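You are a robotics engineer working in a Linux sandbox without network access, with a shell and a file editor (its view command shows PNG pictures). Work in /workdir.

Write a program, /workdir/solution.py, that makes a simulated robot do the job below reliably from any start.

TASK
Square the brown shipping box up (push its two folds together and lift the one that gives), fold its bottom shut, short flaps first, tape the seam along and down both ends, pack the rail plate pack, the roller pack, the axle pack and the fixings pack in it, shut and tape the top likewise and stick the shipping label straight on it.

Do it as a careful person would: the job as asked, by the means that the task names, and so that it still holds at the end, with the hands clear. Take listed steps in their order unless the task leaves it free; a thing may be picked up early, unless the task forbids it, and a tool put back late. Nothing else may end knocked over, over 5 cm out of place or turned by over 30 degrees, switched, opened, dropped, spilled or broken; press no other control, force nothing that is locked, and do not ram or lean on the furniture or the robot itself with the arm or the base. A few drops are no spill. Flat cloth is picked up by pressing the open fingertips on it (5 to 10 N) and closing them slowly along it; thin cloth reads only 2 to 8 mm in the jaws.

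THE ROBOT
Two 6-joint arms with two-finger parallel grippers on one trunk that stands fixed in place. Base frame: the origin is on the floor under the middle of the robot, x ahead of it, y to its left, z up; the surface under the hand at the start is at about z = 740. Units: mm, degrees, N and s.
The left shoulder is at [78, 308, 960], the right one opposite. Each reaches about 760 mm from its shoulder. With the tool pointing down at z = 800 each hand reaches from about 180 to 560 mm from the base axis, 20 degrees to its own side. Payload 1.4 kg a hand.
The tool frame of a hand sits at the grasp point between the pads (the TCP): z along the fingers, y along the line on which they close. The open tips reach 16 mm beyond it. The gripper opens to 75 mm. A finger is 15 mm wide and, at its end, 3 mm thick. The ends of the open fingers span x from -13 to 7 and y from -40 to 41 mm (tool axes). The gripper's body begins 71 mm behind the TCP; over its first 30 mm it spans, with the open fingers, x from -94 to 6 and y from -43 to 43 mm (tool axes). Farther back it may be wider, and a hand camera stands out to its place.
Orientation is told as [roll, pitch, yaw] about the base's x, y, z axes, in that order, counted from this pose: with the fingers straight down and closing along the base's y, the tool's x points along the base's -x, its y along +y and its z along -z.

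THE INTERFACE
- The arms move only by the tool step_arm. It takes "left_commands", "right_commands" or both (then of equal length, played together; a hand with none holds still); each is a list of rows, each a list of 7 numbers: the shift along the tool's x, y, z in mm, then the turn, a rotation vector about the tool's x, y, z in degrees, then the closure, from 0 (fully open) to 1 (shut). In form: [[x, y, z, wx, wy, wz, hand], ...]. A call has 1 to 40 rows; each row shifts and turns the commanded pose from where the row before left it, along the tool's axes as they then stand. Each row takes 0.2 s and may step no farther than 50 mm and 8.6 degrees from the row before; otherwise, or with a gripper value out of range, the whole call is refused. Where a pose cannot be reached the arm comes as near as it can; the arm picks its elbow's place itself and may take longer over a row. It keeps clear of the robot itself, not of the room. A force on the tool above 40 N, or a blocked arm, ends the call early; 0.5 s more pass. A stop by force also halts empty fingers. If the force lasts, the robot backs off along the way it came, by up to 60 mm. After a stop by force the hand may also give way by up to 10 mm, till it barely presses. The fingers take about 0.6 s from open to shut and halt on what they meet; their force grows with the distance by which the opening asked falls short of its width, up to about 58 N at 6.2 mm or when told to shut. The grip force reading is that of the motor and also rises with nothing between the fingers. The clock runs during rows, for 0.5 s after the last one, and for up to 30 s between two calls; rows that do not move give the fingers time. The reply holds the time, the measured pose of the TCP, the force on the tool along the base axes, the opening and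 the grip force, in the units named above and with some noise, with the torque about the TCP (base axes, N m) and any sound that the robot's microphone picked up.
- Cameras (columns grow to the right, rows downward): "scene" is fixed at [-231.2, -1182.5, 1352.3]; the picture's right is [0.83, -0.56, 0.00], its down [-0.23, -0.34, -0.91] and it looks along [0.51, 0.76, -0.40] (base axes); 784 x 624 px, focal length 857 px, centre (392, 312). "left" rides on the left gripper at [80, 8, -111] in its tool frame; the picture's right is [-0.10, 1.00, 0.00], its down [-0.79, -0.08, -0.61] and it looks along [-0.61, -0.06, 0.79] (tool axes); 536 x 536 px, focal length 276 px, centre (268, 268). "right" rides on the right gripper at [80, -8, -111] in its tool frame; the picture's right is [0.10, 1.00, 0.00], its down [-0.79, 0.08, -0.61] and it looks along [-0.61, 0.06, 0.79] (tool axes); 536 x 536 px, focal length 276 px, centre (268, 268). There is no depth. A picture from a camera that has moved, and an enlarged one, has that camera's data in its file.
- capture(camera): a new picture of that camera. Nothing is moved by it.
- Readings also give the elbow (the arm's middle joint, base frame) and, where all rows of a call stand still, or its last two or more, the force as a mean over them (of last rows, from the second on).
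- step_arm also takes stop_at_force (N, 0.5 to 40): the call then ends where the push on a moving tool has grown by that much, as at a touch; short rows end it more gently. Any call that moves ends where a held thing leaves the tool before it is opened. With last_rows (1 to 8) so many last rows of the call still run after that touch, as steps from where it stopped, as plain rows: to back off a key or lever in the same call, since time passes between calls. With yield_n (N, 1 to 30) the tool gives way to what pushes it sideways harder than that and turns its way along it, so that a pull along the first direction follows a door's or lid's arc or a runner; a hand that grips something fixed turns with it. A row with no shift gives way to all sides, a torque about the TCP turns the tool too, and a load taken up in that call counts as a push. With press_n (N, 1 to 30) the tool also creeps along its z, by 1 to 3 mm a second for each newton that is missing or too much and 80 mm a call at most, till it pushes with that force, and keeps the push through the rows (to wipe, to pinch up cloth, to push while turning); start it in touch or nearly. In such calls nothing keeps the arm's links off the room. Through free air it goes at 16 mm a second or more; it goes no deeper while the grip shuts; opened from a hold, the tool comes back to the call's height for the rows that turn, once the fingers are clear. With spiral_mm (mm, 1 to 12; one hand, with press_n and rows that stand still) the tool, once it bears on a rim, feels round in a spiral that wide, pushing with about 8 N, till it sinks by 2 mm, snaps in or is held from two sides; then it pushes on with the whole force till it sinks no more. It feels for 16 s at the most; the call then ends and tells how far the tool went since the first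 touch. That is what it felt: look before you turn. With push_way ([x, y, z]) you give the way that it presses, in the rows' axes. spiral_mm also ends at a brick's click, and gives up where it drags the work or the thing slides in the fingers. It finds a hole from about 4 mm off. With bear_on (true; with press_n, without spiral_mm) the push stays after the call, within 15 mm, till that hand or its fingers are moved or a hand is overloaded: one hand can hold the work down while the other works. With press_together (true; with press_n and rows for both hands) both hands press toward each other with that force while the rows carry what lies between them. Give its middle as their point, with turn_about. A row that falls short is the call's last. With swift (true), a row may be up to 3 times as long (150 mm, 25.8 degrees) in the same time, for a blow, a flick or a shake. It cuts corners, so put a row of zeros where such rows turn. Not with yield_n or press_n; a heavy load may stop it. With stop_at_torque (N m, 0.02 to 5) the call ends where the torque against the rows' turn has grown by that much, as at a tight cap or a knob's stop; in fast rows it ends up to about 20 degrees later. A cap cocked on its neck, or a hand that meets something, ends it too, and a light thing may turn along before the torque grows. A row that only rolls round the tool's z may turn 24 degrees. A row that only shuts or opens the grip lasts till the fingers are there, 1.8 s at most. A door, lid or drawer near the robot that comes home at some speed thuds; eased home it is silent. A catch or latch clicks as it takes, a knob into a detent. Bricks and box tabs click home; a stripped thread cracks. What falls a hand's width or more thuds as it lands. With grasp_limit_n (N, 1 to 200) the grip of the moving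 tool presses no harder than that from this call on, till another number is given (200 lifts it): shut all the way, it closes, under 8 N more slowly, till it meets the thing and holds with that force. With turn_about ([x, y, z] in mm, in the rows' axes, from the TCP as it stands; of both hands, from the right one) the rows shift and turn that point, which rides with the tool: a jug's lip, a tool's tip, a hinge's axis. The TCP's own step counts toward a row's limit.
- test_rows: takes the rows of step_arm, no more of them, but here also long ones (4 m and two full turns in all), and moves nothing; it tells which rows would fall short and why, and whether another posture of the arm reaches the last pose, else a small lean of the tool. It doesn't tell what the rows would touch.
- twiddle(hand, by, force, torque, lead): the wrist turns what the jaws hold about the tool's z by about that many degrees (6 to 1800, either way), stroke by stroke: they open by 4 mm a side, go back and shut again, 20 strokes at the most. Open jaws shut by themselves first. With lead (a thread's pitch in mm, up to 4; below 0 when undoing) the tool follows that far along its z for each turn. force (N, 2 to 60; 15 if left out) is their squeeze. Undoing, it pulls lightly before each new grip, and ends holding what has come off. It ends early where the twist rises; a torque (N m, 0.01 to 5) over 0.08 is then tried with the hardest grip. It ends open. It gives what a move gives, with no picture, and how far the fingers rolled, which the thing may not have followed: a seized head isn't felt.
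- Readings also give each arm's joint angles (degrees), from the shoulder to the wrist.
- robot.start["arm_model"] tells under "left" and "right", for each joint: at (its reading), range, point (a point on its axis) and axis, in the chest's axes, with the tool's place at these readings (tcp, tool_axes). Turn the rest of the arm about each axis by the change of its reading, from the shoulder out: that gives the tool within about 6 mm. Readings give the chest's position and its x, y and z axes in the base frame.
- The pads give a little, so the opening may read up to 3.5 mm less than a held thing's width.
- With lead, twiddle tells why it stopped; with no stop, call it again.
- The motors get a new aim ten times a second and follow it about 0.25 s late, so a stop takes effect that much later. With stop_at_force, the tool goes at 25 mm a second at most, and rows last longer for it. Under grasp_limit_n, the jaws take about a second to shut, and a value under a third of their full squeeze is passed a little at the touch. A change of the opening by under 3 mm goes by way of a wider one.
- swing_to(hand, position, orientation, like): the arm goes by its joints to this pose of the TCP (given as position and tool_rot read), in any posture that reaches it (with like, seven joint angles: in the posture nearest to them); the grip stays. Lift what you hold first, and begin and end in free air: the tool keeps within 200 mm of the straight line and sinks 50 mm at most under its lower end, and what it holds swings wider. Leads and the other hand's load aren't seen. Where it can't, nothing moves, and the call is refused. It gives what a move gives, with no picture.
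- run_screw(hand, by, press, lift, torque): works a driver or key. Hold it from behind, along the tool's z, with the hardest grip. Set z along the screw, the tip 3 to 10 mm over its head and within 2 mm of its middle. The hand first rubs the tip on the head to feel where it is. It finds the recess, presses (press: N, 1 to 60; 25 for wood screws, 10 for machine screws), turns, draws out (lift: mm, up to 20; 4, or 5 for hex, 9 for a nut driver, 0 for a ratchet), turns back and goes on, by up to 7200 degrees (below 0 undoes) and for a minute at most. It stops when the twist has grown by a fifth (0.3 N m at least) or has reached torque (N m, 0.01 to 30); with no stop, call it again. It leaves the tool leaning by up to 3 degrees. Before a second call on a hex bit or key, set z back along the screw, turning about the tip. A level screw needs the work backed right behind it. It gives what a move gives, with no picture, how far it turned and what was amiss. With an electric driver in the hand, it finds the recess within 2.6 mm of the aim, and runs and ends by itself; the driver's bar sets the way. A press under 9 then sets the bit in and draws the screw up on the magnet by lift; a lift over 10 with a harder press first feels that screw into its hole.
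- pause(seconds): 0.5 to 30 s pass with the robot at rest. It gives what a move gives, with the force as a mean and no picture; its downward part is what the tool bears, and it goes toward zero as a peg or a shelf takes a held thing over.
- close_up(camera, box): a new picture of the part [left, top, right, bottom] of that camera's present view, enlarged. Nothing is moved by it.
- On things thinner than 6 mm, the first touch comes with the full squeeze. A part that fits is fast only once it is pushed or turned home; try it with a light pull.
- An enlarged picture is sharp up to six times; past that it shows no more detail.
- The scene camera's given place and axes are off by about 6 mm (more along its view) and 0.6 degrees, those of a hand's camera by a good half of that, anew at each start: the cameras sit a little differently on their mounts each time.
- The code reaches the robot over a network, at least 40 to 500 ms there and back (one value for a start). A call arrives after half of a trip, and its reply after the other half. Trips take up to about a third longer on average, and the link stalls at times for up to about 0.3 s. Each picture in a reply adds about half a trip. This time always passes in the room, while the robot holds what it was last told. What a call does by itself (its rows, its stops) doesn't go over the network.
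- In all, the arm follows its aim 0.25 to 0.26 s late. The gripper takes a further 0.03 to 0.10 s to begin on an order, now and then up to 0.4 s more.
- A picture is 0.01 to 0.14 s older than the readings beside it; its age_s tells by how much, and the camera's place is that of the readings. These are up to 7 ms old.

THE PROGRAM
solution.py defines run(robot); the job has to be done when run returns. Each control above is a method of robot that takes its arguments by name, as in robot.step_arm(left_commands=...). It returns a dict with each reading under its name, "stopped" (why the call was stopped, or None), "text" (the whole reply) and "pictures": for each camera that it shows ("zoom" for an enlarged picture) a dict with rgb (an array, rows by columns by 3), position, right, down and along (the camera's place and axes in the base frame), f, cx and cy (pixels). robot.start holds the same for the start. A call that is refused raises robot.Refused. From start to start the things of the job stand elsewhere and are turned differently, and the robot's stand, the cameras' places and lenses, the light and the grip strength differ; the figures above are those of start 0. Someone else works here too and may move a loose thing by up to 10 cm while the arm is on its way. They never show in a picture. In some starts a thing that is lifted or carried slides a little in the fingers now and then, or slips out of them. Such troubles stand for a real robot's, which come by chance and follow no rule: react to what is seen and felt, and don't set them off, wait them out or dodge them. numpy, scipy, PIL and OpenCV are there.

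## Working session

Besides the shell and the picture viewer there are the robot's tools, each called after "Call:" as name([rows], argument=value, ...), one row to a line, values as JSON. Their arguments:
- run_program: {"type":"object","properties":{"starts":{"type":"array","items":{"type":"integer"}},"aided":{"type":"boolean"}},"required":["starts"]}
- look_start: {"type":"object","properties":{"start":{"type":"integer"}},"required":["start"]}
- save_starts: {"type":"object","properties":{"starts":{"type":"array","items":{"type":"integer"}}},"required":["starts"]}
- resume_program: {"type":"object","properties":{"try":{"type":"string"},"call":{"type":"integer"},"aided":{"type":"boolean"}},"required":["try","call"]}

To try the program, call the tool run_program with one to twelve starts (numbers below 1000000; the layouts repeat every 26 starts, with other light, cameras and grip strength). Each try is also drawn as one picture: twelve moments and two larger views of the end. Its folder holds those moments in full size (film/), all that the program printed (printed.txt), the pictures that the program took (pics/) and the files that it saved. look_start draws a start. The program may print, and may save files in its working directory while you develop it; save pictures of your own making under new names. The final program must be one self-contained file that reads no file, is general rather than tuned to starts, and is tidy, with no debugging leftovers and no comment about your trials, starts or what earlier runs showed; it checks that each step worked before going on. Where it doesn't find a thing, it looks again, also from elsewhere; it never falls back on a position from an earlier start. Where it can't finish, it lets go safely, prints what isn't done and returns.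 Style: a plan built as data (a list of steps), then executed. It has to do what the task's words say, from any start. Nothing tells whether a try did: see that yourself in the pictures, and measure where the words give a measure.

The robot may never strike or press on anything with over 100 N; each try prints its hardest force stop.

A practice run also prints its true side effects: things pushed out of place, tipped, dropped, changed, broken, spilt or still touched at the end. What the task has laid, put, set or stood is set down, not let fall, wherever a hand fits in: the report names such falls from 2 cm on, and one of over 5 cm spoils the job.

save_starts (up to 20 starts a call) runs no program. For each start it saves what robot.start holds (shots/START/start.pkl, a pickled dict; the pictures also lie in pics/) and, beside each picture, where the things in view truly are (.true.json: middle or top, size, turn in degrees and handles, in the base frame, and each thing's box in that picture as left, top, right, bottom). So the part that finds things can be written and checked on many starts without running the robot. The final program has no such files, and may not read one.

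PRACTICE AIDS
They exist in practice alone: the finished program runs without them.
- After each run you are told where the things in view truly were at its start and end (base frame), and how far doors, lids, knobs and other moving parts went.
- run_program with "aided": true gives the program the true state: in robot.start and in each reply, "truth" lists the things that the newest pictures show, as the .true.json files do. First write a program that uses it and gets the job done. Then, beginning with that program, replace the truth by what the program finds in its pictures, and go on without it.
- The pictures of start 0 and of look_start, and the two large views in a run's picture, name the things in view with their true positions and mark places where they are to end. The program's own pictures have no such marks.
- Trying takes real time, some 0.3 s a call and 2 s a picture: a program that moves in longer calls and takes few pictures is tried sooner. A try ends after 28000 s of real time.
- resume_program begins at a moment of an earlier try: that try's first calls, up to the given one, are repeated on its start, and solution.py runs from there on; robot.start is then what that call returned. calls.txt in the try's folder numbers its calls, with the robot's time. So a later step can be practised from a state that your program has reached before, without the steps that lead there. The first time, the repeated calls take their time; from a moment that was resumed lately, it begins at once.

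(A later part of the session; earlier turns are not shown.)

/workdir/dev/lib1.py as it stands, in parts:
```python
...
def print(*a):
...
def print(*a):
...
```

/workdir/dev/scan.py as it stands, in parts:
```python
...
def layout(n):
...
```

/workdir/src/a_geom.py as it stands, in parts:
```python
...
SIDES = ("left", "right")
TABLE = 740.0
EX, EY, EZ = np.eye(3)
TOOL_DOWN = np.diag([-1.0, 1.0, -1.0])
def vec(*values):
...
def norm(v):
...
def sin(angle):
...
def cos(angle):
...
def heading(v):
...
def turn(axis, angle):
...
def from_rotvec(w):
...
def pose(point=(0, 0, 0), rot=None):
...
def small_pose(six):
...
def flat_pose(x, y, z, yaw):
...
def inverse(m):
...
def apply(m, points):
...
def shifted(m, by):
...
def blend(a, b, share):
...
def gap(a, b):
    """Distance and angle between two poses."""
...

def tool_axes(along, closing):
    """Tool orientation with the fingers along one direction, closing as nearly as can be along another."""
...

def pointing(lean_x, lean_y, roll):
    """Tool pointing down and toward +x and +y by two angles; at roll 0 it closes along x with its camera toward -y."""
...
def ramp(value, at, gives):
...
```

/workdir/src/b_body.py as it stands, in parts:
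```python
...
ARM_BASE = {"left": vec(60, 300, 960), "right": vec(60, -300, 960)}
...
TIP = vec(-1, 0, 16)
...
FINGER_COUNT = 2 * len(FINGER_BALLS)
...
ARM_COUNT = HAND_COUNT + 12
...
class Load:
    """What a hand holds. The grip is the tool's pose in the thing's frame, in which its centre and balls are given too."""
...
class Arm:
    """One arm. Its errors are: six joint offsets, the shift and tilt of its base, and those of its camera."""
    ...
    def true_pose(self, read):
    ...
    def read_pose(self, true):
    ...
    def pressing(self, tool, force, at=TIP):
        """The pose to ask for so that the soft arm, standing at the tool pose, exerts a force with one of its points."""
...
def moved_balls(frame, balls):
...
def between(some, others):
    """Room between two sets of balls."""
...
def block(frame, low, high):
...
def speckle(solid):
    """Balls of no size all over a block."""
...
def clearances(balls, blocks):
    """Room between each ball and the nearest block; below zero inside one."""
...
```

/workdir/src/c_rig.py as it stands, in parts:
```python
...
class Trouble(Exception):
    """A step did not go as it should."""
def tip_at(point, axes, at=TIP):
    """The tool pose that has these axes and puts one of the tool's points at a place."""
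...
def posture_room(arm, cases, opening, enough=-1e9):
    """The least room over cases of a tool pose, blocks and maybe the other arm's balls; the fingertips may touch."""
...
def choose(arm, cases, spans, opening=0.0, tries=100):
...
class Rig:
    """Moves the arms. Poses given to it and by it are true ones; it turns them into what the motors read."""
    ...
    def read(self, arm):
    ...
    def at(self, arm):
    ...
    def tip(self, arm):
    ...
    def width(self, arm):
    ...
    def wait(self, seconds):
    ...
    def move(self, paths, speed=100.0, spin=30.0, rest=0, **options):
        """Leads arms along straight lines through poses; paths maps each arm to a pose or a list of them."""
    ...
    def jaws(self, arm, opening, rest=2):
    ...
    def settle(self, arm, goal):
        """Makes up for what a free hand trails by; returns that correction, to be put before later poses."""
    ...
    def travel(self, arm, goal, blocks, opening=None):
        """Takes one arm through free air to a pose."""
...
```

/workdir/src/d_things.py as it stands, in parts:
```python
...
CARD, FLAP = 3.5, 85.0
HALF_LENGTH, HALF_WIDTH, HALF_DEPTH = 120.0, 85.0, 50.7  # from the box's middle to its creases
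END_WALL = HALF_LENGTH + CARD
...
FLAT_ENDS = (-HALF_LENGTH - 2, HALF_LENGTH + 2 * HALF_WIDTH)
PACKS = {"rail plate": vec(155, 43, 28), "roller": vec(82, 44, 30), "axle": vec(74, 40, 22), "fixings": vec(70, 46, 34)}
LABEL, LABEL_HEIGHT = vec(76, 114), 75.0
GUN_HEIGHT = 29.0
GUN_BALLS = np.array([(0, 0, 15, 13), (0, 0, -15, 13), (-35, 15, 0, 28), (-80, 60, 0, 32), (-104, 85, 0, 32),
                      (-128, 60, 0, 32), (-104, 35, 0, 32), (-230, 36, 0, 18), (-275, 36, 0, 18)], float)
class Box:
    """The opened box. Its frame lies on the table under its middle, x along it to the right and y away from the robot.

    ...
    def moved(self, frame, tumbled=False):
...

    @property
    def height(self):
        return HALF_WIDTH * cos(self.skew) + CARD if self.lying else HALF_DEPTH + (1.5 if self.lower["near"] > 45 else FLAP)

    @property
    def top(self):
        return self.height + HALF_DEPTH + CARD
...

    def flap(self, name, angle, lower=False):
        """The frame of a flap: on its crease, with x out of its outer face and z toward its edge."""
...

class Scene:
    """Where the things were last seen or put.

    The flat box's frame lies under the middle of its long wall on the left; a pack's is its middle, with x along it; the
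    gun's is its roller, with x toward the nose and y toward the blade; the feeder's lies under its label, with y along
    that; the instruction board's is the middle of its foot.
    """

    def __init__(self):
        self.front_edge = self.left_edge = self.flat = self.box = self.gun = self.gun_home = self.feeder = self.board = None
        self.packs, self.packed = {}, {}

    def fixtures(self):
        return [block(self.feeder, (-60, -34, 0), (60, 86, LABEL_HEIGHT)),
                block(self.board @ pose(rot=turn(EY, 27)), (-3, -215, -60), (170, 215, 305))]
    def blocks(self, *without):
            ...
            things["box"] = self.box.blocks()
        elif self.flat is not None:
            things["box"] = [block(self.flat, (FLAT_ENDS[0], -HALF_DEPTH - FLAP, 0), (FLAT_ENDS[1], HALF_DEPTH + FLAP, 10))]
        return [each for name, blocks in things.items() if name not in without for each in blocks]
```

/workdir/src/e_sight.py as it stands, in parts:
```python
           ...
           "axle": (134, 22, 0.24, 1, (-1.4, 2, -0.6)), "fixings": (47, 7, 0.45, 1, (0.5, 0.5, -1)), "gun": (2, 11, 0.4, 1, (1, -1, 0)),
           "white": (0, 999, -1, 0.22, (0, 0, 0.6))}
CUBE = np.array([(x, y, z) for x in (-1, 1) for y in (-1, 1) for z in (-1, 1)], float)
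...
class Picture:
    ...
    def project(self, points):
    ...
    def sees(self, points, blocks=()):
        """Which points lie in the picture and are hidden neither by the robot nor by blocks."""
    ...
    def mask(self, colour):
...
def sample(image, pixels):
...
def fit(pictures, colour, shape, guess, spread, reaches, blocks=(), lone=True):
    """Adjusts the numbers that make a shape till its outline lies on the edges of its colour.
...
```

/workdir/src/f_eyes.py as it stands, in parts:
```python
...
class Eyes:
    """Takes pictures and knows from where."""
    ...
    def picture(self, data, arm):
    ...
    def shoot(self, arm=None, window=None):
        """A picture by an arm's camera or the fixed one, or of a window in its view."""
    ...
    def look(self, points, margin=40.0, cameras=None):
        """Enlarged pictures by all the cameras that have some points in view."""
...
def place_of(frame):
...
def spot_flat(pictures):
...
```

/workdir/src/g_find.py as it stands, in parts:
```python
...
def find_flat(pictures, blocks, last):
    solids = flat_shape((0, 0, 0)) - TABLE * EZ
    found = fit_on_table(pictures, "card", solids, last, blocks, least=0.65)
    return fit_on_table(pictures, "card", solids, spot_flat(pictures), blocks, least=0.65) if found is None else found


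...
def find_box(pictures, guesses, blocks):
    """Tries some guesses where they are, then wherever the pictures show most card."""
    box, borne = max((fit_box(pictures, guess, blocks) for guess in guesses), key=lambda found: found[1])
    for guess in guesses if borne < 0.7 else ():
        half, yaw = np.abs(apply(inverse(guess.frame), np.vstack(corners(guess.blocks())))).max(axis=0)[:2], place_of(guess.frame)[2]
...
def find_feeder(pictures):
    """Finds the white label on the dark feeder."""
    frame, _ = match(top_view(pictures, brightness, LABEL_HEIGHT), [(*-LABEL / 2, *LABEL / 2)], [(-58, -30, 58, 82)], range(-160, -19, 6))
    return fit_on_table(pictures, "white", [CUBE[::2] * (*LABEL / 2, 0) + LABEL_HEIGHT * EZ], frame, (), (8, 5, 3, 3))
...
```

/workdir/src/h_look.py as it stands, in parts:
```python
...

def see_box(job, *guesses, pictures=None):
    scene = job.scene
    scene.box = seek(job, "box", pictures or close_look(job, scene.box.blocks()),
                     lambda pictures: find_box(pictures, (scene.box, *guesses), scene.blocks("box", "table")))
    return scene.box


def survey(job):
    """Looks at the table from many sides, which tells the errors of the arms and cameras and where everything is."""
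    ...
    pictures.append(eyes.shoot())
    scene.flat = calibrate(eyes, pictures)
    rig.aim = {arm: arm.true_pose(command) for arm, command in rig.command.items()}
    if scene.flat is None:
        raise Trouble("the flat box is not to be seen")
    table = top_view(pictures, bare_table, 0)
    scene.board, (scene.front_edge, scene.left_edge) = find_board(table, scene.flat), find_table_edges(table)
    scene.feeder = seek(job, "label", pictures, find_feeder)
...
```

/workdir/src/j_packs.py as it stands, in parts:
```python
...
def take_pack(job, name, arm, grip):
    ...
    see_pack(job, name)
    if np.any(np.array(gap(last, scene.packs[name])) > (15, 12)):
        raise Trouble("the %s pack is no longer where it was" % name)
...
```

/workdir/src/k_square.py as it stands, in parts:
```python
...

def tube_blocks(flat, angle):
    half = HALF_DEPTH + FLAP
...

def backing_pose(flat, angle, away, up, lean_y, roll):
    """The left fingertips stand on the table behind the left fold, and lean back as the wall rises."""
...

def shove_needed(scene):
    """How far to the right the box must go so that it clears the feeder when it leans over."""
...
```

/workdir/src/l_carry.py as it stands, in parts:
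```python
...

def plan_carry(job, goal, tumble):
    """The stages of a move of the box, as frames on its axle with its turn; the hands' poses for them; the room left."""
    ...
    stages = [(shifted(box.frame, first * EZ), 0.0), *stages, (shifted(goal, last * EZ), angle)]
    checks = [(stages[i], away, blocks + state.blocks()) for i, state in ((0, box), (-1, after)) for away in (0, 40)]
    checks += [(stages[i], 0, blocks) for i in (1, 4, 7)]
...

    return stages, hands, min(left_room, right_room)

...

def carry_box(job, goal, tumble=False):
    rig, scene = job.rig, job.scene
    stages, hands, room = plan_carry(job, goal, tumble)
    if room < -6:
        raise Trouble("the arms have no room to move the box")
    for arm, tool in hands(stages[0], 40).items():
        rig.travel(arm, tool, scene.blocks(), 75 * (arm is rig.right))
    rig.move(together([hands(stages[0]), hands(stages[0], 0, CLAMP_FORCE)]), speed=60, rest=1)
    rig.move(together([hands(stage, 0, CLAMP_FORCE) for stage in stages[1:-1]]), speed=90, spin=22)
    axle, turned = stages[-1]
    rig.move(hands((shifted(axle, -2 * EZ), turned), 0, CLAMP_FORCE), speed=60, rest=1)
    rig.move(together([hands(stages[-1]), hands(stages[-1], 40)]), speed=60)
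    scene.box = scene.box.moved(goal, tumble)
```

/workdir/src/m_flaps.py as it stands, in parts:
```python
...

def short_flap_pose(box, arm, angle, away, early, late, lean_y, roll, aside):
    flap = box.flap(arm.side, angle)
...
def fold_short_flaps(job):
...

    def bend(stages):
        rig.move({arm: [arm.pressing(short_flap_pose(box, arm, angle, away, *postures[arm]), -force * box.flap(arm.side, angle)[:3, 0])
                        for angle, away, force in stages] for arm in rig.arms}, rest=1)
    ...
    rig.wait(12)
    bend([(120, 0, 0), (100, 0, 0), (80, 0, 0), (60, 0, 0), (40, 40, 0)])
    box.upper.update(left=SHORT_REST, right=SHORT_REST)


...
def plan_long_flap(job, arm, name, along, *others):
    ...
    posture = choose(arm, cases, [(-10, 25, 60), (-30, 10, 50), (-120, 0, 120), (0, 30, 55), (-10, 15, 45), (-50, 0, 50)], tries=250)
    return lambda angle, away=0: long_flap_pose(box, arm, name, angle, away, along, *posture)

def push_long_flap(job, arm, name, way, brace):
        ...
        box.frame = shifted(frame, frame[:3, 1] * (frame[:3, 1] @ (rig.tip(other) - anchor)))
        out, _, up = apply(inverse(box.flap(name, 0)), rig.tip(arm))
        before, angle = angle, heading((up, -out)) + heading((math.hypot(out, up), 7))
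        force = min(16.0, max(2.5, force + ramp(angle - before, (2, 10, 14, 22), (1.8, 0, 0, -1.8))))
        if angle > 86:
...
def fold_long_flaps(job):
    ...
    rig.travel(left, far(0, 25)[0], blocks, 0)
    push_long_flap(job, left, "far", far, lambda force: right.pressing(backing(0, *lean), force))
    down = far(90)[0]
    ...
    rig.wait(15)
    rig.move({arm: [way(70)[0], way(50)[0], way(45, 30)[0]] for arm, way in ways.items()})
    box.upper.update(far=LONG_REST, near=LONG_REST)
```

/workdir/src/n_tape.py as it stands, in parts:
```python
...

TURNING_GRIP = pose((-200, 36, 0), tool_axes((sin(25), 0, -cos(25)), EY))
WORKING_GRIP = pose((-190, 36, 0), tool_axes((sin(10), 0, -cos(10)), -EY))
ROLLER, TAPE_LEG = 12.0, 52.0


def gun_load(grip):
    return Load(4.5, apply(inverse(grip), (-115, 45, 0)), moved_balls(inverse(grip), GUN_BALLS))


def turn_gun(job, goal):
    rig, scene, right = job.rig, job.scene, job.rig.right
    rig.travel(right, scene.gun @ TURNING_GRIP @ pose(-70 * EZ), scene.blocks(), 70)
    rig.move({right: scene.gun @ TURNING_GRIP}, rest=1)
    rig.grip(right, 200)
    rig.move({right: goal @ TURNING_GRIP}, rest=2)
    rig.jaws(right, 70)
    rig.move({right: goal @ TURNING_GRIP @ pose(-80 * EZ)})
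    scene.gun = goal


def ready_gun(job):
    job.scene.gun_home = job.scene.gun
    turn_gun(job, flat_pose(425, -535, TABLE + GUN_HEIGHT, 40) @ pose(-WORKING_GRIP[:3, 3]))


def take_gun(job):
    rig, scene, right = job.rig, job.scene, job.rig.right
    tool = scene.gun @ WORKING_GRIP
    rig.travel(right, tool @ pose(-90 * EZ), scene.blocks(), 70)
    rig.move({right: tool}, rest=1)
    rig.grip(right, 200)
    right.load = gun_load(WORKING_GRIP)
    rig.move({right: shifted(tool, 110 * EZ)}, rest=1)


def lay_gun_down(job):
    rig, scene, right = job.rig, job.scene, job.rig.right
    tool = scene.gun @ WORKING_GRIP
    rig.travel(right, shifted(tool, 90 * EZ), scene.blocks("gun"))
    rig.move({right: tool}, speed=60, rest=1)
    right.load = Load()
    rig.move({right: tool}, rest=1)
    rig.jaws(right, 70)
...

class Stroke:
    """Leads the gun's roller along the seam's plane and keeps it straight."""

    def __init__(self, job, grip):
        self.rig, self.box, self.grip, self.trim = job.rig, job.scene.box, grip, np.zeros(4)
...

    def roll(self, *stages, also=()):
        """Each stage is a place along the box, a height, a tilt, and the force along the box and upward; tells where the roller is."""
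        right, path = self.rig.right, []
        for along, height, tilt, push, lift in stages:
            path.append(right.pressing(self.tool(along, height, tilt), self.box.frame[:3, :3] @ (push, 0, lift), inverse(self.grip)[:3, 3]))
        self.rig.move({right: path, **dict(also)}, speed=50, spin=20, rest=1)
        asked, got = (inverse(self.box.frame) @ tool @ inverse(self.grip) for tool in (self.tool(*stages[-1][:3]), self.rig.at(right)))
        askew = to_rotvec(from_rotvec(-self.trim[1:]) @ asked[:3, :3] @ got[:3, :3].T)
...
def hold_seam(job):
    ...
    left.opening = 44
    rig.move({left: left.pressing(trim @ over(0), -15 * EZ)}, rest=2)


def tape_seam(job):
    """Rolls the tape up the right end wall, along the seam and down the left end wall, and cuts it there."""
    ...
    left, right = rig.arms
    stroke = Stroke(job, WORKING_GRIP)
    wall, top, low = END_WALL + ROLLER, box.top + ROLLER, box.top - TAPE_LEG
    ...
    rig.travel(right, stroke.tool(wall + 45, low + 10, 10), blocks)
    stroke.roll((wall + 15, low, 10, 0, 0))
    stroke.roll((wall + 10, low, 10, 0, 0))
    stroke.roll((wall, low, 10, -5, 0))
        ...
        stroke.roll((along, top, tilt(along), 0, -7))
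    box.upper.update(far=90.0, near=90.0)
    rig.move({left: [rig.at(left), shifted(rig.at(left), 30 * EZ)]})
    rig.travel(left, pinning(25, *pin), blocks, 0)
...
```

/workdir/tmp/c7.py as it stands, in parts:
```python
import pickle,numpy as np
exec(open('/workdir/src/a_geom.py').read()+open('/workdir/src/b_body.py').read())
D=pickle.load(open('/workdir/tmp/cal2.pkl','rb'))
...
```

```bash
cd /workdir && printf 'runs\nshots\ntmp\npics\nstart0\n__pycache__\n' > .gitignore && python3 - <<'E'
def sub(f,*pairs):
    s=open(f).read()
    for a,b in pairs:
        assert a in s,(f,a); s=s.replace(a,b)
    open(f,'w').write(s)
sub('src/d_things.py',
 ("vec(76, 114), 75.0","vec(114, 76), 75.0"),
 ("block(self.feeder, (-60, -34, 0), (60, 86, LABEL_HEIGHT))","block(self.feeder, (-34, -60, 0), (86, 60, LABEL_HEIGHT))"),
 ('''        elif self.flat is not None:
            things["box"] = [block(self.flat, (FLAT_ENDS[0], -HALF_DEPTH - FLAP, 0), (FLAT_ENDS[1], HALF_DEPTH + FLAP, 10))]
''',''),
 ("self.flat = self.box","self.box"),
 ("self.packs, self.packed = {}, {}","self.packs, self.packed, self.doubts = {}, {}, []"),
 ('''    """Where the things were last seen or put.

    The flat box's frame lies under the middle of its long wall on the left; a pack's is its middle, with x along it; the
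    gun's is its roller, with x toward the nose and y toward the blade; the feeder's lies under its label, with y along
    that; the instruction board's is the middle of its foot.
''','''    """Where the things were last seen or put; doubts are other states in which the box may have been left.

    A pack's frame is its middle, with x along it; the gun's is its roller, with x toward the nose and y toward the blade;
    the feeder's lies under its label, with x along that; the instruction board's is the middle of its foot.
'''),
 ('"""The opened box. Its frame','"""The box. Its frame'),
 ('''    def flap(self''','''    @property
    def base(self):
        """The frame under the wall on which it lies."""
        return self.frame @ pose(-HALF_WIDTH * sin(self.skew) * EX)

    def flap(self'''),
 ('''class Scene''','''def tube(base, angle):
    """The box lying on a wall, with its short walls raised by an angle."""
    return Box(base @ pose(HALF_WIDTH * cos(angle) * EX), skew=90 - max(angle, 2))


class Scene'''))
sub('src/g_find.py',
 ("[(-58, -30, 58, 82)], range(-160, -19, 6)","[(-30, -58, 82, 58)], range(-72, 73, 6)"),
 ('''    found = fit_on_table(pictures, "card", solids, last, blocks, least=0.65)
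    return fit_on_table(pictures, "card", solids, spot_flat(pictures), blocks, least=0.65) if found is None else found
''','''    found = fit_on_table(pictures, "card", solids, last, blocks, least=0.65)
    return fit_on_table(pictures, "card", solids, spot_flat(pictures), blocks, least=0.65) if found is None else found
'''),
 ('''    box, borne = max((fit_box(pictures, guess, blocks) for guess in guesses), key=lambda found: found[1])
''','''    flats, guesses = [guess for guess in guesses if guess.skew > 85], [guess for guess in guesses if guess.skew <= 85]
    box, borne = max([(None, 0)] + [fit_box(pictures, guess, blocks) for guess in guesses], key=lambda found: found[1])
    base = find_flat(pictures, blocks, flats[0].base) if flats and borne < 0.7 else None
    if base is not None:
        return tube(base, 0)
'''))
sub('src/h_look.py',
 ('''def see_box(job, *guesses, pictures=None):''','''def see_box(job, pictures=None):'''),
 ('''(scene.box, *guesses), scene.blocks("box", "table")))
''','''(scene.box, *scene.doubts), scene.blocks("box", "table")))
    scene.doubts = []
'''),
 ("scene.flat = calibrate","flat = calibrate"),("if scene.flat is None","if flat is None"),
 ("    scene.board, (scene.front_edge, scene.left_edge) = find_board(table, scene.flat), find_table_edges(table)","    scene.box, scene.board, (scene.front_edge, scene.left_edge) = tube(flat, 0), find_board(table, flat), find_table_edges(table)"))

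s=open('src/k_square.py').read()
a=s.index('def tube_blocks'); b=s.index('def backing_pose'); s=s[:a]+s[b:]
a=s.index('def shove_needed')
s=s[:a]+'''def plan_squaring(job, start):
    """How the hands are to lean, and where the box must be shoved so that it clears the other things when it leans over."""
    left, right = job.rig.arms
    blocks, flat, things = job.scene.blocks("box"), job.scene.box.base, job.scene.blocks("box", "table")
    for shove in range(0, 121, 15):
        shoved = flat @ pose(shove * EX)
        if all(clearances(speckle(panel), things).min() > 10 for angle in (UPRIGHT, 115, OVERBENT) for panel in tube(shoved, angle).blocks()[:3]):
            break
    backs = [(frame, angle, away, blocks + tube(frame, angle).blocks()) for frame, angle, away in ((flat, UPRIGHT, 0), (flat, start, 15), (shoved, UPRIGHT, 0))]
    lifts = [(frame, angle, hook, away, blocks + tube(frame, angle).blocks()) for frame, angle, hook, away in
             ((flat, start, 0, 14), (flat, 55, 0, 0), (flat, UPRIGHT, 0, 0), (flat, UPRIGHT, 2, 0), (shoved, OVERBENT, 2, 0), (shoved, 85, 2, 15))]
    backing = choose(left, lambda *lean: [(backing_pose(*case[:3], 0, *lean), case[3]) for case in backs], [(-10, 10, 35), (-8, 0, 8)])
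    lifting = choose(right, lambda *lean: [(lifting_pose(*case[:4], 0, *lean)[0], case[4]) for case in lifts],
                     [(-4, 0, 4), (-10, 12, 35), (-22, 0, 15), (-15, 0, 15)])
    return backing, lifting, shoved


def square_box(job):
    """Pushes the two folds together, lifts the right one, and holds the walls past square until their creases have set."""
    rig, scene = job.rig, job.scene
    left, right = rig.arms
    clear_work_place(job)
    flat, start = scene.box.base, min(88 - scene.box.skew, 85)
    back_lean, lift_lean, shoved = plan_squaring(job, start)

    def backing(angle, away=0, up=0):
        return backing_pose(flat, angle, away, up, *back_lean)

    def lifting(angle, hook=0, push=0, down=0, away=0, up=0):
        tool, contact = lifting_pose(flat, angle, hook, away, up, *lift_lean)
        return right.pressing(tool, -push * flat[:3, 0] - down * EZ, contact)

    def squeeze(*stages):
        rig.move({left: [left.pressing(backing(angle), 0.8 * push * flat[:3, 0] - ramp(push, (3, 12), (3, 8)) * EZ)
                         for angle, _, push, _ in stages], right: [lifting(*stage) for stage in stages]}, speed=80, spin=40, rest=1)

    def raise_to(angles):
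        squeeze(*[(angle, 0, ramp(angle, (8, 15, 30, 50, 70), (20, 16, 10, 6.5, 4.5)), 0) for angle in angles if angle > start])
        if abs((rig.tip(right) - apply(lifting(angles[-1]), TIP)) @ flat[:3, 0]) > 22:
            raise Trouble("the fold has not risen with the fingers")

    rig.travel(left, backing(start, 15 + start / 3, 50), scene.blocks(), 0)
    rig.travel(right, lifting(start, away=14, up=60), scene.blocks(), 0)
    if np.any(np.array(gap(flat, see_box(job).base)) > (10, 3)):
        raise Trouble("the box is no longer where it was")
    scene.doubts = [tube(flat, angle) for angle in (0, 20, 45, 70, 90)]
    rig.move({left: [backing(start, 12, 4), backing(start, 0, 2)], right: [lifting(start, away=14), lifting(start, away=6, up=-1)]}, speed=60)
    if start < 8:
        squeeze((0, 0, 0, 1), (0, 0, 12, 1.5), (8, 0, 16, 0), (8, 0, 20, 0))
    if start < 45:
        raise_to(range(10, 51, 5))
    raise_to((*range(55, 95, 5), UPRIGHT))
    squeeze(*[(UPRIGHT, hook, 4, 0) for hook in (0.25, 0.5, 0.75, 1)])
    right.opening = 55
    squeeze((UPRIGHT, 1, 4, 0), (UPRIGHT, 2, 4, 2))
    if gap(flat, shoved)[0]:
        rig.move({left: left.pressing(backing(UPRIGHT, 2, 10), 4 * shoved[:3, 0])})
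        flat = shoved
        rig.move({left: left.pressing(backing(UPRIGHT, 2, 10), 5 * shoved[:3, 0]), right: lifting(UPRIGHT, 2, 4, 2)}, speed=60)
    scene.box = tube(flat, 88)
    rig.move({right: lifting(UPRIGHT + 3, 2, 3, 7)}, rest=1)
    rig.move({left: [backing(UPRIGHT, 2, 5), backing(UPRIGHT, 25, 25), backing(UPRIGHT, 130, 130)]})
    rig.move({right: [lifting(angle, 2, ramp(angle, (100, OVERBENT), (3, 1.5)), 6.5) for angle in range(100, OVERBENT + 1, 5)]}, speed=60, rest=1)
    rig.wait(20)
    rig.move({right: [lifting(angle, 2) for angle in range(OVERBENT, 84, -5)] + [lifting(80, 2, away=15), lifting(80, 2, away=30, up=50)]}, speed=80, rest=1)
    if abs(see_box(job).skew) > 8:
        raise Trouble("the box does not stay square")


'''
open('src/k_square.py','w').write(s)

s=open('src/l_carry.py').read()
a=s.index('def plan_carry'); b=s.index('    checks = [(stages')
s=s[:a]+'''def carry_stages(scene, box, goal, tumble):
    """The stages of a move of the box, as frames on its axle with its turn, and the room that the box has on its way."""
    angle = 90.0 * tumble
    first, last = (box.height, box.moved(goal, True).height) if tumble else [max(box.height, 72.0)] * 2
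    lifted = TUMBLE_HEIGHT if tumble else first + (4 if scene.packed else 22)
    stages = [(shifted(blend(box.frame, goal, share), lifted * EZ), share * angle) for share in np.linspace(0, 1, 7)]
    stages = [(shifted(box.frame, first * EZ), 0.0), *stages, (shifted(goal, last * EZ), angle)]
    hull, things = moved_balls(inverse(stages[0][0]) @ box.middle, box.hull()), scene.blocks("box", "table")
    rooms = [clearances(moved_balls(axle @ pose(rot=turn(EX, -turned)), hull), things).min() for axle, turned in stages]
    return stages, min(rooms[-1], min(rooms[1:]) + max(0, 15 - rooms[0]))


def plan_carry(job, box, goal, tumble):
    """The stages of a move of the box, the hands' poses for them, and the room left."""
    left, right = job.rig.arms
    after, blocks = box.moved(goal, tumble), job.scene.blocks("box")
    stages, box_room = carry_stages(job.scene, box, goal, tumble)
'''+s[b:]
s=s.replace("min(left_room, right_room)","min(left_room, right_room, box_room)")
a=s.index('def carry_box')
s=s[:a]+'''def carry_box(job, goal, tumble=False):
    rig, scene, box = job.rig, job.scene, job.scene.box
    stages, hands, room = plan_carry(job, box, goal, tumble)
    if room < -6:
        raise Trouble("there is no room to move the box")
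    for arm, tool in hands(stages[0], 40).items():
        rig.travel(arm, tool, scene.blocks(), 75 * (arm is rig.right))
    if np.any(np.array(gap(box.frame, see_box(job).frame)) > (12, 5)):
        raise Trouble("the box is no longer where it was")
    rig.move(together([hands(stages[0]), hands(stages[0], 0, CLAMP_FORCE)]), speed=60, rest=1)
    scene.doubts = [box, box.moved(goal, tumble)]
    rig.move(together([hands(stage, 0, CLAMP_FORCE) for stage in stages[1:-1]]), speed=90, spin=22)
    axle, turned = stages[-1]
    rig.move(hands((shifted(axle, -2 * EZ), turned), 0, CLAMP_FORCE), speed=60, rest=1)
    rig.move(together([hands(stages[-1]), hands(stages[-1], 40)]), speed=60, rest=1)
    scene.box, scene.doubts = box.moved(goal, tumble), [box.moved(goal)] * tumble
    if see_box(job).turns != box.turns + tumble or np.any(np.array(gap(goal, scene.box.frame)) > (35, 12)):
        raise Trouble("the box has not arrived")


def box_places(scene, usual, shifts, skews):
    """Places for the box round a usual one, the best first; it may overhang the table's edge a little."""
    places = [(max(usual[0], scene.front_edge + 85) + dx, usual[1] + dy, usual[2] + skew) for dx, dy, skew in itertools.product(range(-45, 31, 15), shifts, skews)]
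    places.sort(key=lambda place: norm((vec(*place) - usual) * (1, 1, 4)) + 2 * max(0, scene.front_edge + 85 - place[0]))
    return [flat_pose(x, y, TABLE, yaw) for x, y, yaw in places]


def first_with_room(places, *measures):
    """The first place that has ample room by all measures, the cheapest of which comes first, or else the one with most."""
    best, most = None, -8.0
    for place in places:
        room = 99.0
        for measure in measures:
            room = min(room, measure(place)) if room > most + 2 else room
        if room > most + 2:
            best, most = place, room
        if most > 12:
            break
    if best is None:
        raise Trouble("there is no place with room for this")
    return best


def turn_box(job, turns):
    """Rolls the box away from the robot, a quarter turn at a time, to where the hands can reach into it."""
    scene = job.scene
    while scene.box.turns < turns:
        box = scene.box
        place = first_with_room(box_places(scene, (365, -20, -92), range(-80, 61, 20), (0, -8, 8)),
                                lambda place: 490 - norm(place[:2, 3] - ARM_BASE["left"][:2]) if box.turns == 2 else 99,
                                lambda place: carry_stages(scene, box.moved(place), place, True)[1],
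                                lambda place: plan_carry(job, box.moved(place), place, True)[2])
        if gap(box.frame, place)[0] > 12 and plan_carry(job, box, place, True)[2] < 4:
            carry_box(job, place)
        carry_box(job, place, True)


'''
open('src/l_carry.py','w').write(s)
E
```

```text
(no output)
```

```bash
cd /workdir && cat > dev/sub.py <<'E'
def sub(f,*pairs):
    f='/workdir/'+f; s=open(f).read()
    for a,b in pairs:
        assert a in s,(f,a); s=s.replace(a,b)
    open(f,'w').write(s)
def cut(f,a,b,new):
    """replace from marker a up to (not including) marker b (None = end)"""
    f='/workdir/'+f; s=open(f).read(); i=s.index(a); j=len(s) if b is None else s.index(b,i+1)
    open(f,'w').write(s[:i]+new+s[j:])
E
python3 - <<'E'
exec(open('/workdir/dev/sub.py').read())
cut('src/l_carry.py','    best, most = None, -8.0','    if best is None','''    best, most, ample = None, -8.0, 14.0
    for place in places:
        room = 99.0
        for measure in measures:
            if room > most + 2:
                room, ample = min(room, measure(place)), ample - (measure is measures[-1])
        if room > most + 2:
            best, most = place, room
        if most > ample:
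            break
''')
sub('src/h_look.py',('''def survey(job):''','''def expect_box(job):
    """Makes sure that the box still is as it was."""
    last = job.scene.box
    if strayed(last.frame, see_box(job).frame, 12, 5):
        raise Trouble("the box is no longer where it was")
    return job.scene.box


def survey(job):'''))
sub('src/a_geom.py',('''def tool_axes''','''def strayed(a, b, distance, angle):
    return bool(np.any(np.greater(gap(a, b), (distance, angle))))


def tool_axes'''))
sub('src/l_carry.py',('''    if np.any(np.array(gap(box.frame, see_box(job).frame)) > (12, 5)):
        raise Trouble("the box is no longer where it was")
''','''    expect_box(job)
'''),("np.any(np.array(gap(goal, scene.box.frame)) > (35, 12))","strayed(goal, scene.box.frame, 35, 12)"))
sub('src/k_square.py',('''    if np.any(np.array(gap(flat, see_box(job).base)) > (10, 3)):
        raise Trouble("the box is no longer where it was")
''','''    expect_box(job)
'''))
sub('src/j_packs.py',("np.any(np.array(gap(last, scene.packs[name])) > (15, 12))","strayed(last, scene.packs[name], 15, 12)"))

sub('src/m_flaps.py',('''
    def bend(stages):''','''    box = expect_box(job)

    def bend(stages):'''),
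('''    bend([(120, 0, 0), (100, 0, 0), (80, 0, 0), (60, 0, 0), (40, 40, 0)])
    box.upper.update(left=SHORT_REST, right=SHORT_REST)
''','''    reached = [flap_angle(rig, box, arm, arm.side) for arm in rig.arms]
    bend([(120, 0, 0), (100, 0, 0), (80, 0, 0), (60, 0, 0), (40, 40, 0)])
    box.upper.update(left=SHORT_REST, right=SHORT_REST)
    box.skew = 0.0
    see_box(job)
    if min(reached) < 120:
        raise Trouble("a short flap has not gone down far enough")
'''),
('''def short_flap_pose''','''def flap_angle(rig, box, arm, name):
    """How far a flap is folded, to judge by the fingertips on it."""
    out, _, up = apply(inverse(box.flap(name, 0)), rig.tip(arm))
    return heading((up, -out)) + heading((math.hypot(out, up), 7))


def short_flap_pose'''),
('''        out, _, up = apply(inverse(box.flap(name, 0)), rig.tip(arm))
        before, angle = angle, heading((up, -out)) + heading((math.hypot(out, up), 7))
''','''        before, angle = angle, flap_angle(rig, box, arm, name)
'''),
('''    push_long_flap(job, left, "far"''','''    box = expect_box(job)
    push_long_flap(job, left, "far"'''),
("return lambda angle, away=0: long_flap_pose(box, arm,","return lambda angle, away=0: long_flap_pose(job.scene.box, arm,"),
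('''    rig.move({arm: [way(70)[0], way(50)[0], way(45, 30)[0]] for arm, way in ways.items()})
    box.upper.update(far=LONG_REST, near=LONG_REST)
''','''    rig.move({arm: [way(70)[0], way(50)[0], way(45, 30)[0]] for arm, way in ways.items()}, rest=2)
    box.upper.update(far=LONG_REST, near=LONG_REST)
    box = see_box(job)
    if min(box.upper["far"], box.upper["near"]) < 40:
        raise Trouble("a long flap springs back too far")
'''))

cut('src/n_tape.py','TURNING_GRIP =','class Stroke','''ROLLER, TAPE_LEG = 12.0, 52.0


def handle_grip(side, at, tilt):
    return pose((at, 36, 0), tool_axes((sin(tilt), 0, -cos(tilt)), side * EY))


WORKING_GRIP = handle_grip(-1, -190, 10)


def gun_load(grip):
    return Load("gun", grip, 4.5, (-115, 45, 0), GUN_BALLS)


def grip_handle(job, grip):
    rig, scene, right = job.rig, job.scene, job.rig.right
    last = scene.gun
    rig.travel(right, last @ grip @ pose(-70 * EZ), scene.blocks(), 70)
    see_gun(job)
    if strayed(last, scene.gun, 20, 8):
        raise Trouble("the tape gun is no longer where it was")
    rig.move({right: rig.settle(right, scene.gun @ grip @ pose(-45 * EZ)) @ scene.gun @ grip}, rest=1)
    if not 14 < rig.grip(right, 200) < 28:
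        raise Trouble("the fingers have missed the tape gun's handle")


def slide_gun(job, goal):
    """Slides and turns the gun on the table."""
    rig, scene, right = job.rig, job.scene, job.rig.right
    blocks = scene.blocks("gun")
    grip = handle_grip(1, *choose(right, lambda *grip: [(gun @ handle_grip(1, *grip), blocks) for gun in (scene.gun, goal)], [(-265, -200, -190), (0, 25, 44)], 70))
    grip_handle(job, grip)
    scene.gun = goal
    rig.move({right: goal @ grip}, rest=2)
    rig.settle(right, goal @ grip)
    rig.jaws(right, 70)
    rig.move({right: goal @ grip @ pose(-80 * EZ)}, rest=1)
    see_gun(job)


def room_to_take(job, gun):
    tool, blocks = gun @ WORKING_GRIP, job.scene.blocks("gun")
    return posture_room(job.rig.right, [(stage, blocks) for stage in (tool, tool @ pose(-70 * EZ), shifted(tool, 90 * EZ))], 70)


def take_gun(job):
    rig, scene, right = job.rig, job.scene, job.rig.right
    if room_to_take(job, scene.gun) < 4:
        places = sorted(itertools.product(range(365, 486, 20), range(-595, -454, 20), (30, 40, 50, 60)), key=lambda place: norm(vec(*place) - (425, -535, 40)))
        slide_gun(job, first_with_room([flat_pose(x, y, TABLE + GUN_HEIGHT, yaw) @ pose(-WORKING_GRIP[:3, 3]) for x, y, yaw in places if x > scene.front_edge + 30],
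                                       lambda gun: clearances(moved_balls(gun, GUN_BALLS), scene.blocks("gun", "table")).min() - 20,
                                       lambda gun: room_to_take(job, gun) - 6))
    grip_handle(job, WORKING_GRIP)
    right.load = gun_load(WORKING_GRIP)
    rig.move({right: shifted(scene.gun @ WORKING_GRIP, 90 * EZ)}, rest=1)


def check_gun_in_hand(job):
    right = job.rig.right
    grip = find_in_hand(job.eyes.shoot(right), "gun", GUN_RED, right.load.grip)
    if grip is None:
        raise Trouble("the tape gun has slipped")
    right.load = gun_load(grip)


def lay_gun_down(job):
    rig, scene, right = job.rig, job.scene, job.rig.right
    tool = scene.gun @ right.load.grip
    rig.travel(right, shifted(tool, 70 * EZ), scene.blocks("gun"))
    rig.move({right: tool}, speed=60, rest=1)
    right.load = Load()
    rig.move({right: tool}, rest=2)
    rig.jaws(right, 70)
    rig.move({right: tool @ pose(-80 * EZ)}, rest=1)
    see_gun(job)


def roller_pose(along, height, tilt):
    """The upright gun's pose in the box's frame."""
    nose, blade = -EZ * cos(tilt) - EX * sin(tilt), EX * cos(tilt) - EZ * sin(tilt)
    return pose((along, 0, height), np.column_stack([nose, blade, np.cross(nose, blade)]))


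''')
cut('src/n_tape.py','    def __init__(self, job, grip)','    def roll','''    def __init__(self, job):
        self.rig, self.scene, self.trim = job.rig, job.scene, np.zeros(4)

    def tool(self, along, height, tilt):
        axes = from_rotvec(self.trim[1:]) @ roller_pose(along, height, tilt)[:3, :3]
        return self.scene.box.frame @ pose((along, self.trim[0], height), axes) @ self.rig.right.load.grip

''')
sub('src/n_tape.py',
("        right, path = self.rig.right, []\n","        right, frame, path = self.rig.right, self.scene.box.frame, []\n        gun = inverse(right.load.grip)\n"),
("self.box.frame[:3, :3] @ (push, 0, lift), inverse(self.grip)[:3, 3]","frame[:3, :3] @ (push, 0, lift), gun[:3, 3]"),
("inverse(self.box.frame) @ tool @ inverse(self.grip)","inverse(frame) @ tool @ gun"),
("Stroke(job, WORKING_GRIP)","Stroke(job)"),("def tape_seam(job):","def roll_tape_on(job):"),
('''    stroke.roll((wall + 15, low, 10, 0, 0))
''','''    check_gun_in_hand(job)
    box = expect_box(job)
    stroke.roll((wall + 15, low, 10, 0, 0))
'''),
('''    box.upper.update(far=90.0, near=90.0)
''',''),
('''-15 * EZ)}, rest=2)
''','''-15 * EZ)}, rest=2)
    box.upper.update(far=90.0, near=90.0)
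'''))
open('/workdir/src/n_tape.py','a').write('''def taped(pictures, box):
    """Whether tape lies on both halves of the seam and on both end walls; None if the pictures do not show all that."""
    stretches = [[(u * end, v, box.top + 1) for u in range(10, 115, 8) for v in (-9, 9)] for end in (1, -1)]
    stretches += [[((END_WALL + 1) * end, v, box.top - down) for down in range(8, 36, 4) for v in (-6, 6)] for end in (1, -1)]
    shares = []
    for points in (apply(box.frame, stretch) for stretch in stretches):
        looks = [sample(picture.mask("tape"), picture.project(points)[0])[picture.sees(points, box.blocks())] for picture in pictures]
        shares.append(max((look.mean() for look in looks if len(look) > 0.6 * len(points)), default=0))
    return min(shares) > 0.7


def tape_seam(job):
    take_gun(job)
    roll_tape_on(job)
    lay_gun_down(job)
    see_box(job)
    if not any(taped(pictures, job.scene.box) for pictures in views(job, [])):
        raise Trouble("the tape does not run along the whole seam and down both ends")


def set_box_askew(job):
    """Puts the box where, and turned so that, one hand can work along its seam while the other holds it."""
    scene, box = job.scene, job.scene.box
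    gun = np.vstack([moved_balls(roller_pose(*stage), GUN_BALLS) for stage in ((END_WALL + 60, box.top - TAPE_LEG, 10), (-END_WALL - 60, box.top - TAPE_LEG, -40))])
    carry_box(job, first_with_room(box_places(scene, (380, -150, -57), range(-45, 31, 15), (0, -5, -10, 4)),
                                   lambda place: clearances(moved_balls(place, gun), scene.blocks("box", "table", "gun")).min() - 10,
                                   lambda place: carry_stages(scene, box, place, False)[1] - 6,
                                   lambda place: plan_carry(job, box, place, False)[2]))


''')
sub('src/n_tape.py',("; None if the pictures do not show all that.","."),("Whether tape lies","Whether pictures show tape"))
sub('src/e_sight.py',('''           "white":''','''           "tape": (31, 9, 0.52, 1, (1, 0, -1)), "white":'''))
E
cat > src/o_label.py <<'E'
# ---------------------------------------------------------------- the label

LABEL_PLACE, PINCH = vec(0, -44), 16.0  # its middle on the box's top, and how far the fingertips reach onto it
LABEL_SHAPE = CUBE[::2] * (*LABEL / 2, 0)


def pinch_pose(point, dip, side):
    """The fingers, one above the other, point along x and dip by an angle."""
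    return tip_at(point, tool_axes((cos(dip), 0, -sin(dip)), side * EZ))


def peeling_pose(scene, back, up, side):
    return scene.feeder @ pinch_pose((PINCH - LABEL[0] / 2 - back, 0, LABEL_HEIGHT + up), 22, side)


def laying_pose(box, angle, side):
    """The label's free end lies where it is to stick, and the pinched end is raised by an angle."""
    free = LABEL[0] - PINCH
    return box.frame @ pinch_pose((*LABEL_PLACE + (LABEL[0] / 2 - 5 - free * cos(angle), 0), box.top + free * sin(angle)), 37, side)


def label_room(job, box, side):
    blocks = job.scene.blocks("box", "label") + box.blocks()
    stages = [peeling_pose(job.scene, *stage, side) for stage in ((45, 8), (0, 0), (-20, 90))] + [laying_pose(box, angle, side) for angle in (7, 60)]
    return posture_room(job.rig.left, [(tool, blocks) for tool in stages], 30)


def peel_label(job, side):
    rig, scene, left = job.rig, job.scene, job.rig.left
    last = scene.feeder
    rig.travel(left, peeling_pose(scene, 45, 8, side), scene.blocks(), 30)
    scene.feeder = seek(job, "label", job.eyes.look(apply(last, LABEL_SHAPE + LABEL_HEIGHT * EZ)), find_feeder)
    if strayed(rig.aim[left], peeling_pose(scene, 45, 8, side), 15, 6):
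        raise Trouble("the label is no longer where it was")
    trim = rig.settle(left, peeling_pose(scene, 35, 2, side))
    rig.move({left: trim @ peeling_pose(scene, 0, 0, side)}, speed=50, rest=1)
    rig.grip(left, 200)
    rig.move({left: [trim @ peeling_pose(scene, *stage, side) for stage in ((-3, 15), (-10, 35), (-20, 65), (-20, 100))]}, speed=30, rest=1)
    left.load = Load("label", balls=[(x, -0.25 * z * side, z, 22) for x in (-20, 20) for z in (40, 70, 100)])


def label_in_fingers(job, side):
    """The frame of the label's free end, with x along it."""
    left, third = job.rig.left, LABEL[0] / 3
    pinched = job.rig.at(left) @ inverse(pinch_pose(PINCH * EX, 0, side))

    def joints(numbers):
        frames = [pinched @ flat_pose(*numbers[:4])]
        for bend in (*numbers[4:], 0):
            frames.append(frames[-1] @ pose(third * EX, turn(EY, bend)))
        return frames

    def shape(numbers):
        return [apply(frame, (LABEL_SHAPE + LABEL[0] / 2 * EX) * (1 / 3, 1, 1)) for frame in joints(numbers)[:3]]

    guess = (0, 0, 0, 0, 12, 4)
    numbers, borne, _ = fit(job.eyes.look(np.vstack(shape(guess)), cameras=(None, job.rig.right)), "white", shape, guess, (4, 4, 2, 3, 8, 4), (12, 7, 4, 3))
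    if borne < 0.4:
        raise Trouble("the label is not in the fingers")
    return joints(numbers)[-1]


def stick_label(job):
    """The left hand peels the label off and lays it down from its free end; the right one pins that end, then dabs it all on."""
    rig, scene = job.rig, job.scene
    left, right = rig.arms
    if max(label_room(job, scene.box, side) for side in (1, -1)) < 6:
        carry_box(job, first_with_room(box_places(scene, (380, -200, -62), range(-80, 1, 20), (0, -10, -20)),
                                       lambda place: max(label_room(job, scene.box.moved(place), side) for side in (1, -1)) - 6,
                                       lambda place: plan_carry(job, scene.box, place, False)[2]))
    side = max((1, -1), key=lambda side: min(20 + side, label_room(job, scene.box, side)))

    def dabbing(along, up, *lean):
        return scene.box.frame @ touching(vec(*LABEL_PLACE + (along, 0), scene.box.top + up), EZ, pointing(*lean))

    def dab(along):
        rig.move({right: [dabbing(along, 20, *lean), dabbing(along, 0, *lean), right.pressing(dabbing(along, 0, *lean), -7 * EZ)]}, speed=60, rest=2)

    laying = left.shape(laying_pose(scene.box, 7, side))[0]
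    lean = choose(right, lambda *lean: [(dabbing(42, 0, *lean), scene.blocks(), laying), (dabbing(-40, 0, *lean), scene.blocks())],
                  [(-40, -20, -5), (-10, 10, 30), (-90, -60, 0)])
    rig.travel(right, lookout(right, 1), scene.blocks(), 0)
    peel_label(job, side)
    rig.travel(left, laying_pose(scene.box, 70, side), scene.blocks("label"))
    rig.travel(right, dabbing(95, 80, *lean), scene.blocks("label"))
    box = see_box(job)
    end = inverse(box.frame) @ laying_pose(box, 70, side) @ inverse(rig.aim[left]) @ label_in_fingers(job, side)
    trim = box.frame @ flat_pose(end[0, 3], LABEL_PLACE[1], 0, 0) @ inverse(box.frame @ flat_pose(*end[:2, 3], 0, heading(end[:3, 1]) - 90))
    rig.move({left: [trim @ laying_pose(box, angle, side) for angle in (70, 55, 45, 35, 25, 15, 7)]}, speed=35, rest=1)
    dab(42)
    left.load = Load()
    rig.jaws(left, 10)
    rig.move({left: [shifted(rig.aim[left], box.frame[:3, :3] @ way) for way in ((-24, 0, 0), (-59, 0, 18))]}, speed=30)
    rig.travel(left, lookout(left, 1), scene.blocks("label"))
    for last, along in ((42, 0), (0, -40)):
        rig.move({right: [dabbing(last, 0, *lean), dabbing(last, 20, *lean)]})
        dab(along)
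    rig.move({right: [dabbing(-40, 0, *lean), dabbing(-40, 60, *lean)]}, rest=1)


def check_label(job):
    box = see_box(job)
    wanted = box.frame @ pose((*LABEL_PLACE, box.top))
    found = seek(job, "label", job.eyes.look(apply(wanted, LABEL_SHAPE)), lambda pictures: fit_on_table(pictures, "white", [LABEL_SHAPE], wanted, (), (30, 14, 6, 3)))
    if strayed(wanted, found, 30, 8):
        raise Trouble("the label is not straight")


E
cat > src/z_plan.py <<'E'
# ---------------------------------------------------------------- the plan

def put_gun_back(job):
    if strayed(job.scene.gun, job.scene.gun_home, 20, 8):
        slide_gun(job, job.scene.gun_home)
    if strayed(job.scene.gun, job.scene.gun_home, 40, 15):
        raise Trouble("the tape gun is not back in its place")


def hands_clear(job):
    for arm in job.rig.arms:
        job.rig.travel(arm, lookout(arm), UNSEEN if job.scene.feeder is None else job.scene.blocks())


def let_go(job):
    """Stops pressing, sets down what the hands hold and takes them clear."""
    rig, scene = job.rig, job.scene
    rig.move({arm: rig.at(arm) for arm in rig.arms}, rest=2)
    for arm in rig.arms:
        if arm.load.weight and rig.width(arm) < 12:
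            arm.load = Load()
        if arm.load.name == "gun":
            lay_gun_down(job)
        elif arm.load.name in PACKS:
            rig.travel(arm, shifted(scene.packs[arm.load.name] @ arm.load.grip, HOVER * EZ), scene.blocks(arm.load.name))
            release_pack(job, arm, scene.packs[arm.load.name])
        elif rig.squeeze[arm]:
            arm.load = Load()
            rig.jaws(arm, min(75, rig.width(arm) + 25))
    hands_clear(job)


def look_again(job):
    scene = job.scene
    if scene.gun_home is not None:
        pictures = [job.eyes.shoot(arm) for arm in (None, *job.rig.arms)]
        see_box(job, pictures)
        see_gun(job, pictures)
        for name in scene.packs:
            see_pack(job, name, pictures)


def closing(end):
    return [("fold the %s's short flaps" % end, fold_short_flaps), ("turn the box for shutting its %s" % end, set_box_askew),
            ("fold the %s's long flaps" % end, fold_long_flaps), ("tape the %s" % end, tape_seam)]


PLAN = [("find the things", survey),
        ("move the packs out of the way", clear_work_place),
        ("square the box up", square_box),
        ("stand the box bottom up", turn_box, 1),
        *closing("bottom"),
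        ("turn the box over", turn_box, 3),
        *[("pack the %s pack" % name, put_in_box, name) for name in STACKS],
        *closing("top"),
        ("stick the label on", stick_label),
        ("see that the label is straight", check_label),
        ("put the tape gun back", put_gun_back),
        ("take the hands clear", hands_clear)]
ATTEMPTS = 4


class Job:
    def __init__(self, robot):
        self.rig, self.scene = Rig(robot), Scene()
        self.eyes = Eyes(self.rig)

    def manages(self, action, *arguments):
        try:
            action(self, *arguments)
        except (Trouble, self.rig.robot.Refused) as trouble:
            print("Trouble:", trouble)
            return False
        return True

    def gets_through(self, action, *arguments):
        """Tries a step several times, letting go and looking again in between."""
        for _ in range(ATTEMPTS):
            if self.manages(action, *arguments):
                return True
            if not (self.manages(let_go) or self.manages(let_go)) or not self.manages(look_again):
                break
        return False


def run(robot):
    job = Job(robot)
    for number, (_, *step) in enumerate(PLAN):
        if not job.gets_through(*step):
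            print("Not done:", "; ".join(text for text, *_ in PLAN[number:]))
            return
    print("The box is packed, taped and labelled.")
E
cat > dev/dry.py <<'E'
# kinematic dry run of the whole plan with perfect sight: python3 dev/dry.py LAYOUT...
exec(open('/workdir/dev/scan.py').read())
import traceback,os
_p=Arm.pressing; NOTES=[]
def pressing(a,tool,*x,**k):
    T=_p(a,tool,*x,**k); v=a.shape(T)[1]
    if v<0: NOTES.append(('press-'+a.side[0],round(v),sys._getframe(1).f_code.co_name))
    return tool
Arm.pressing=pressing; Arm.against_load=lambda a,t,g:t
_b=best_posture
def best_posture(*a,**k):
    Arm.pressing=_p
    try: return _b(*a,**k)
    finally: Arm.pressing=pressing
def choose(arm,*a,**k):
    p,r=best_posture(arm,*a,**k)
    if r<6: NOTES.append(('choose-'+arm.side[0],round(r),sys._getframe(1).f_code.co_name))
    return p
class Mock:
    class Refused(Exception): pass
    def __init__(s):
        s.r=dict(text='',stopped=None,time=0.); s.A={k:Arm(k) for k in SIDES}; s.T={k:s.A[k].read_pose(lookout(s.A[k])) for k in SIDES}; s.job=None
        for k in SIDES: s.r.update({k+'_width':0,k+'_finger_force':0,k+'_wrist_force':[0,0,0]})
    def step_arm(s,left_commands=None,right_commands=None,**kw):
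        g=s.job.rig; f=sys._getframe(2); tag=f.f_code.co_name+':%d'%f.f_lineno*0
        if f.f_code.co_name in('travel','settle','jaws','grip','roll'): f=f.f_back
        tag=f.f_code.co_name
        for i in range(len(left_commands or right_commands)):
            s.r['time']+=.2
            for k,rows in (('left',left_commands),('right',right_commands)):
                if rows: r=rows[i]; s.T[k]=s.T[k]@small_pose(r[:6]); s.r[k+'_width']=75*(1-r[6])
            if i%2: continue
            sh={A.side:A.shape(A.true_pose(s.T[A.side])) for A in g.arms}
            bl=s.job.scene.blocks(*[A.load.name for A in g.arms],'label')
            for k,v in (('reach-l',sh['left'][1]),('reach-r',sh['right'][1]),('arms',between(sh['left'][0][:ARM_COUNT],sh['right'][0])),*[('hit-'+k[0],clearances(sh[k][0][FINGER_COUNT:ARM_COUNT],bl).min()) for k in SIDES],
                        *[('load-'+k[0],clearances(sh[k][0],s.job.scene.fixtures()).min()) for k in SIDES]):
                if v<0: NOTES.append((k,round(v),tag))
        s.r['time']+=.7
        return s.pause(0)
    def pause(s,seconds):
        s.r['time']+=seconds
        for k in SIDES:
            s.r[k+'_position']=list(s.T[k][:3,3]); s.r[k+'_tool_rot']=list(Rotation.from_matrix(s.T[k][:3,:3]@TOOL_DOWN).as_euler('xyz',degrees=True))
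        return dict(s.r)
see_pack=see_gun=check_pack_in_hand=check_gun_in_hand=check_label=lambda *a:None
see_box=lambda job,*a:job.scene.box
seek=lambda job,*a:job.scene.feeder
taped=fit_on_table=lambda *a,**k:True
views=lambda *a:[0]
label_in_fingers=lambda job,side: job.rig.at(job.rig.left)@inverse(pinch_pose(PINCH*EX,0,side))@pose(114*EX)
_g=Rig.grip
def grip(g,arm,f):
    _g(g,arm,f); l=sys._getframe(1).f_locals; arm.opening=l.get('width',22 if 'side' not in l else 2)-2; return arm.opening
Rig.grip=grip
_r=Stroke.roll
def roll(s,*st,**k):
    p=_r(s,*st,**k)
    return p-(10*(p[2]>s.scene.box.top+8 and p[0]>130),0,5*(p[0]<-145))
Stroke.roll=roll
def dry_job(n):
    m=Mock(); job=m.job=NS(rig=Rig(m),scene=layout(n).scene,eyes=NS(shoot=lambda *a:0,look=lambda *a:0)); return job
def dry_step(job,text,f,*a):
    NOTES.clear(); t=time.time(); t0=job.rig.reply['time']; err=''
    try: f(job,*a)
    except Trouble as e: err='TROUBLE %s @%s'%(e,[x.name for x in traceback.extract_tb(e.__traceback__)][-3:])
    w={}
    for k,v,tag in NOTES: w[k+'@'+tag]=min(v,w.get(k+'@'+tag,99))
    return w,err,job.rig.reply['time']-t0,time.time()-t
if __name__=='__main__' and 'dry' in sys.argv[0]:
  for n in map(int,sys.argv[1:]):
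    job=dry_job(n); T=time.time(); places=[]
    for text,*step in PLAN[1:]:
        w,err,st,ct=dry_step(job,text,*step); b=tuple(int(v) for v in place_of(job.scene.box.frame).round())
        if b not in places[-1:]: places.append(b)
        if w or err or os.environ.get('V'): print(' ',n,text[:24],w,err,*(['%d+%ds'%(st,ct)] if os.environ.get('V') else []))
        if err: break
    print(n,'sim %d cpu %d'%(job.rig.reply['time'],time.time()-T),*places,flush=True)
E
V=1 python3 dev/dry.py 2
```

```text
Traceback (most recent call last):
  File "/workdir/dev/dry.py", line 73, in <module>
    w,err,st,ct=dry_step(job,text,*step); b=tuple(int(v) for v in place_of(job.scene.box.frame).round())
                                                                           ^^^^^^^^^^^^^^^^^^^
AttributeError: 'NoneType' object has no attribute 'frame'
```

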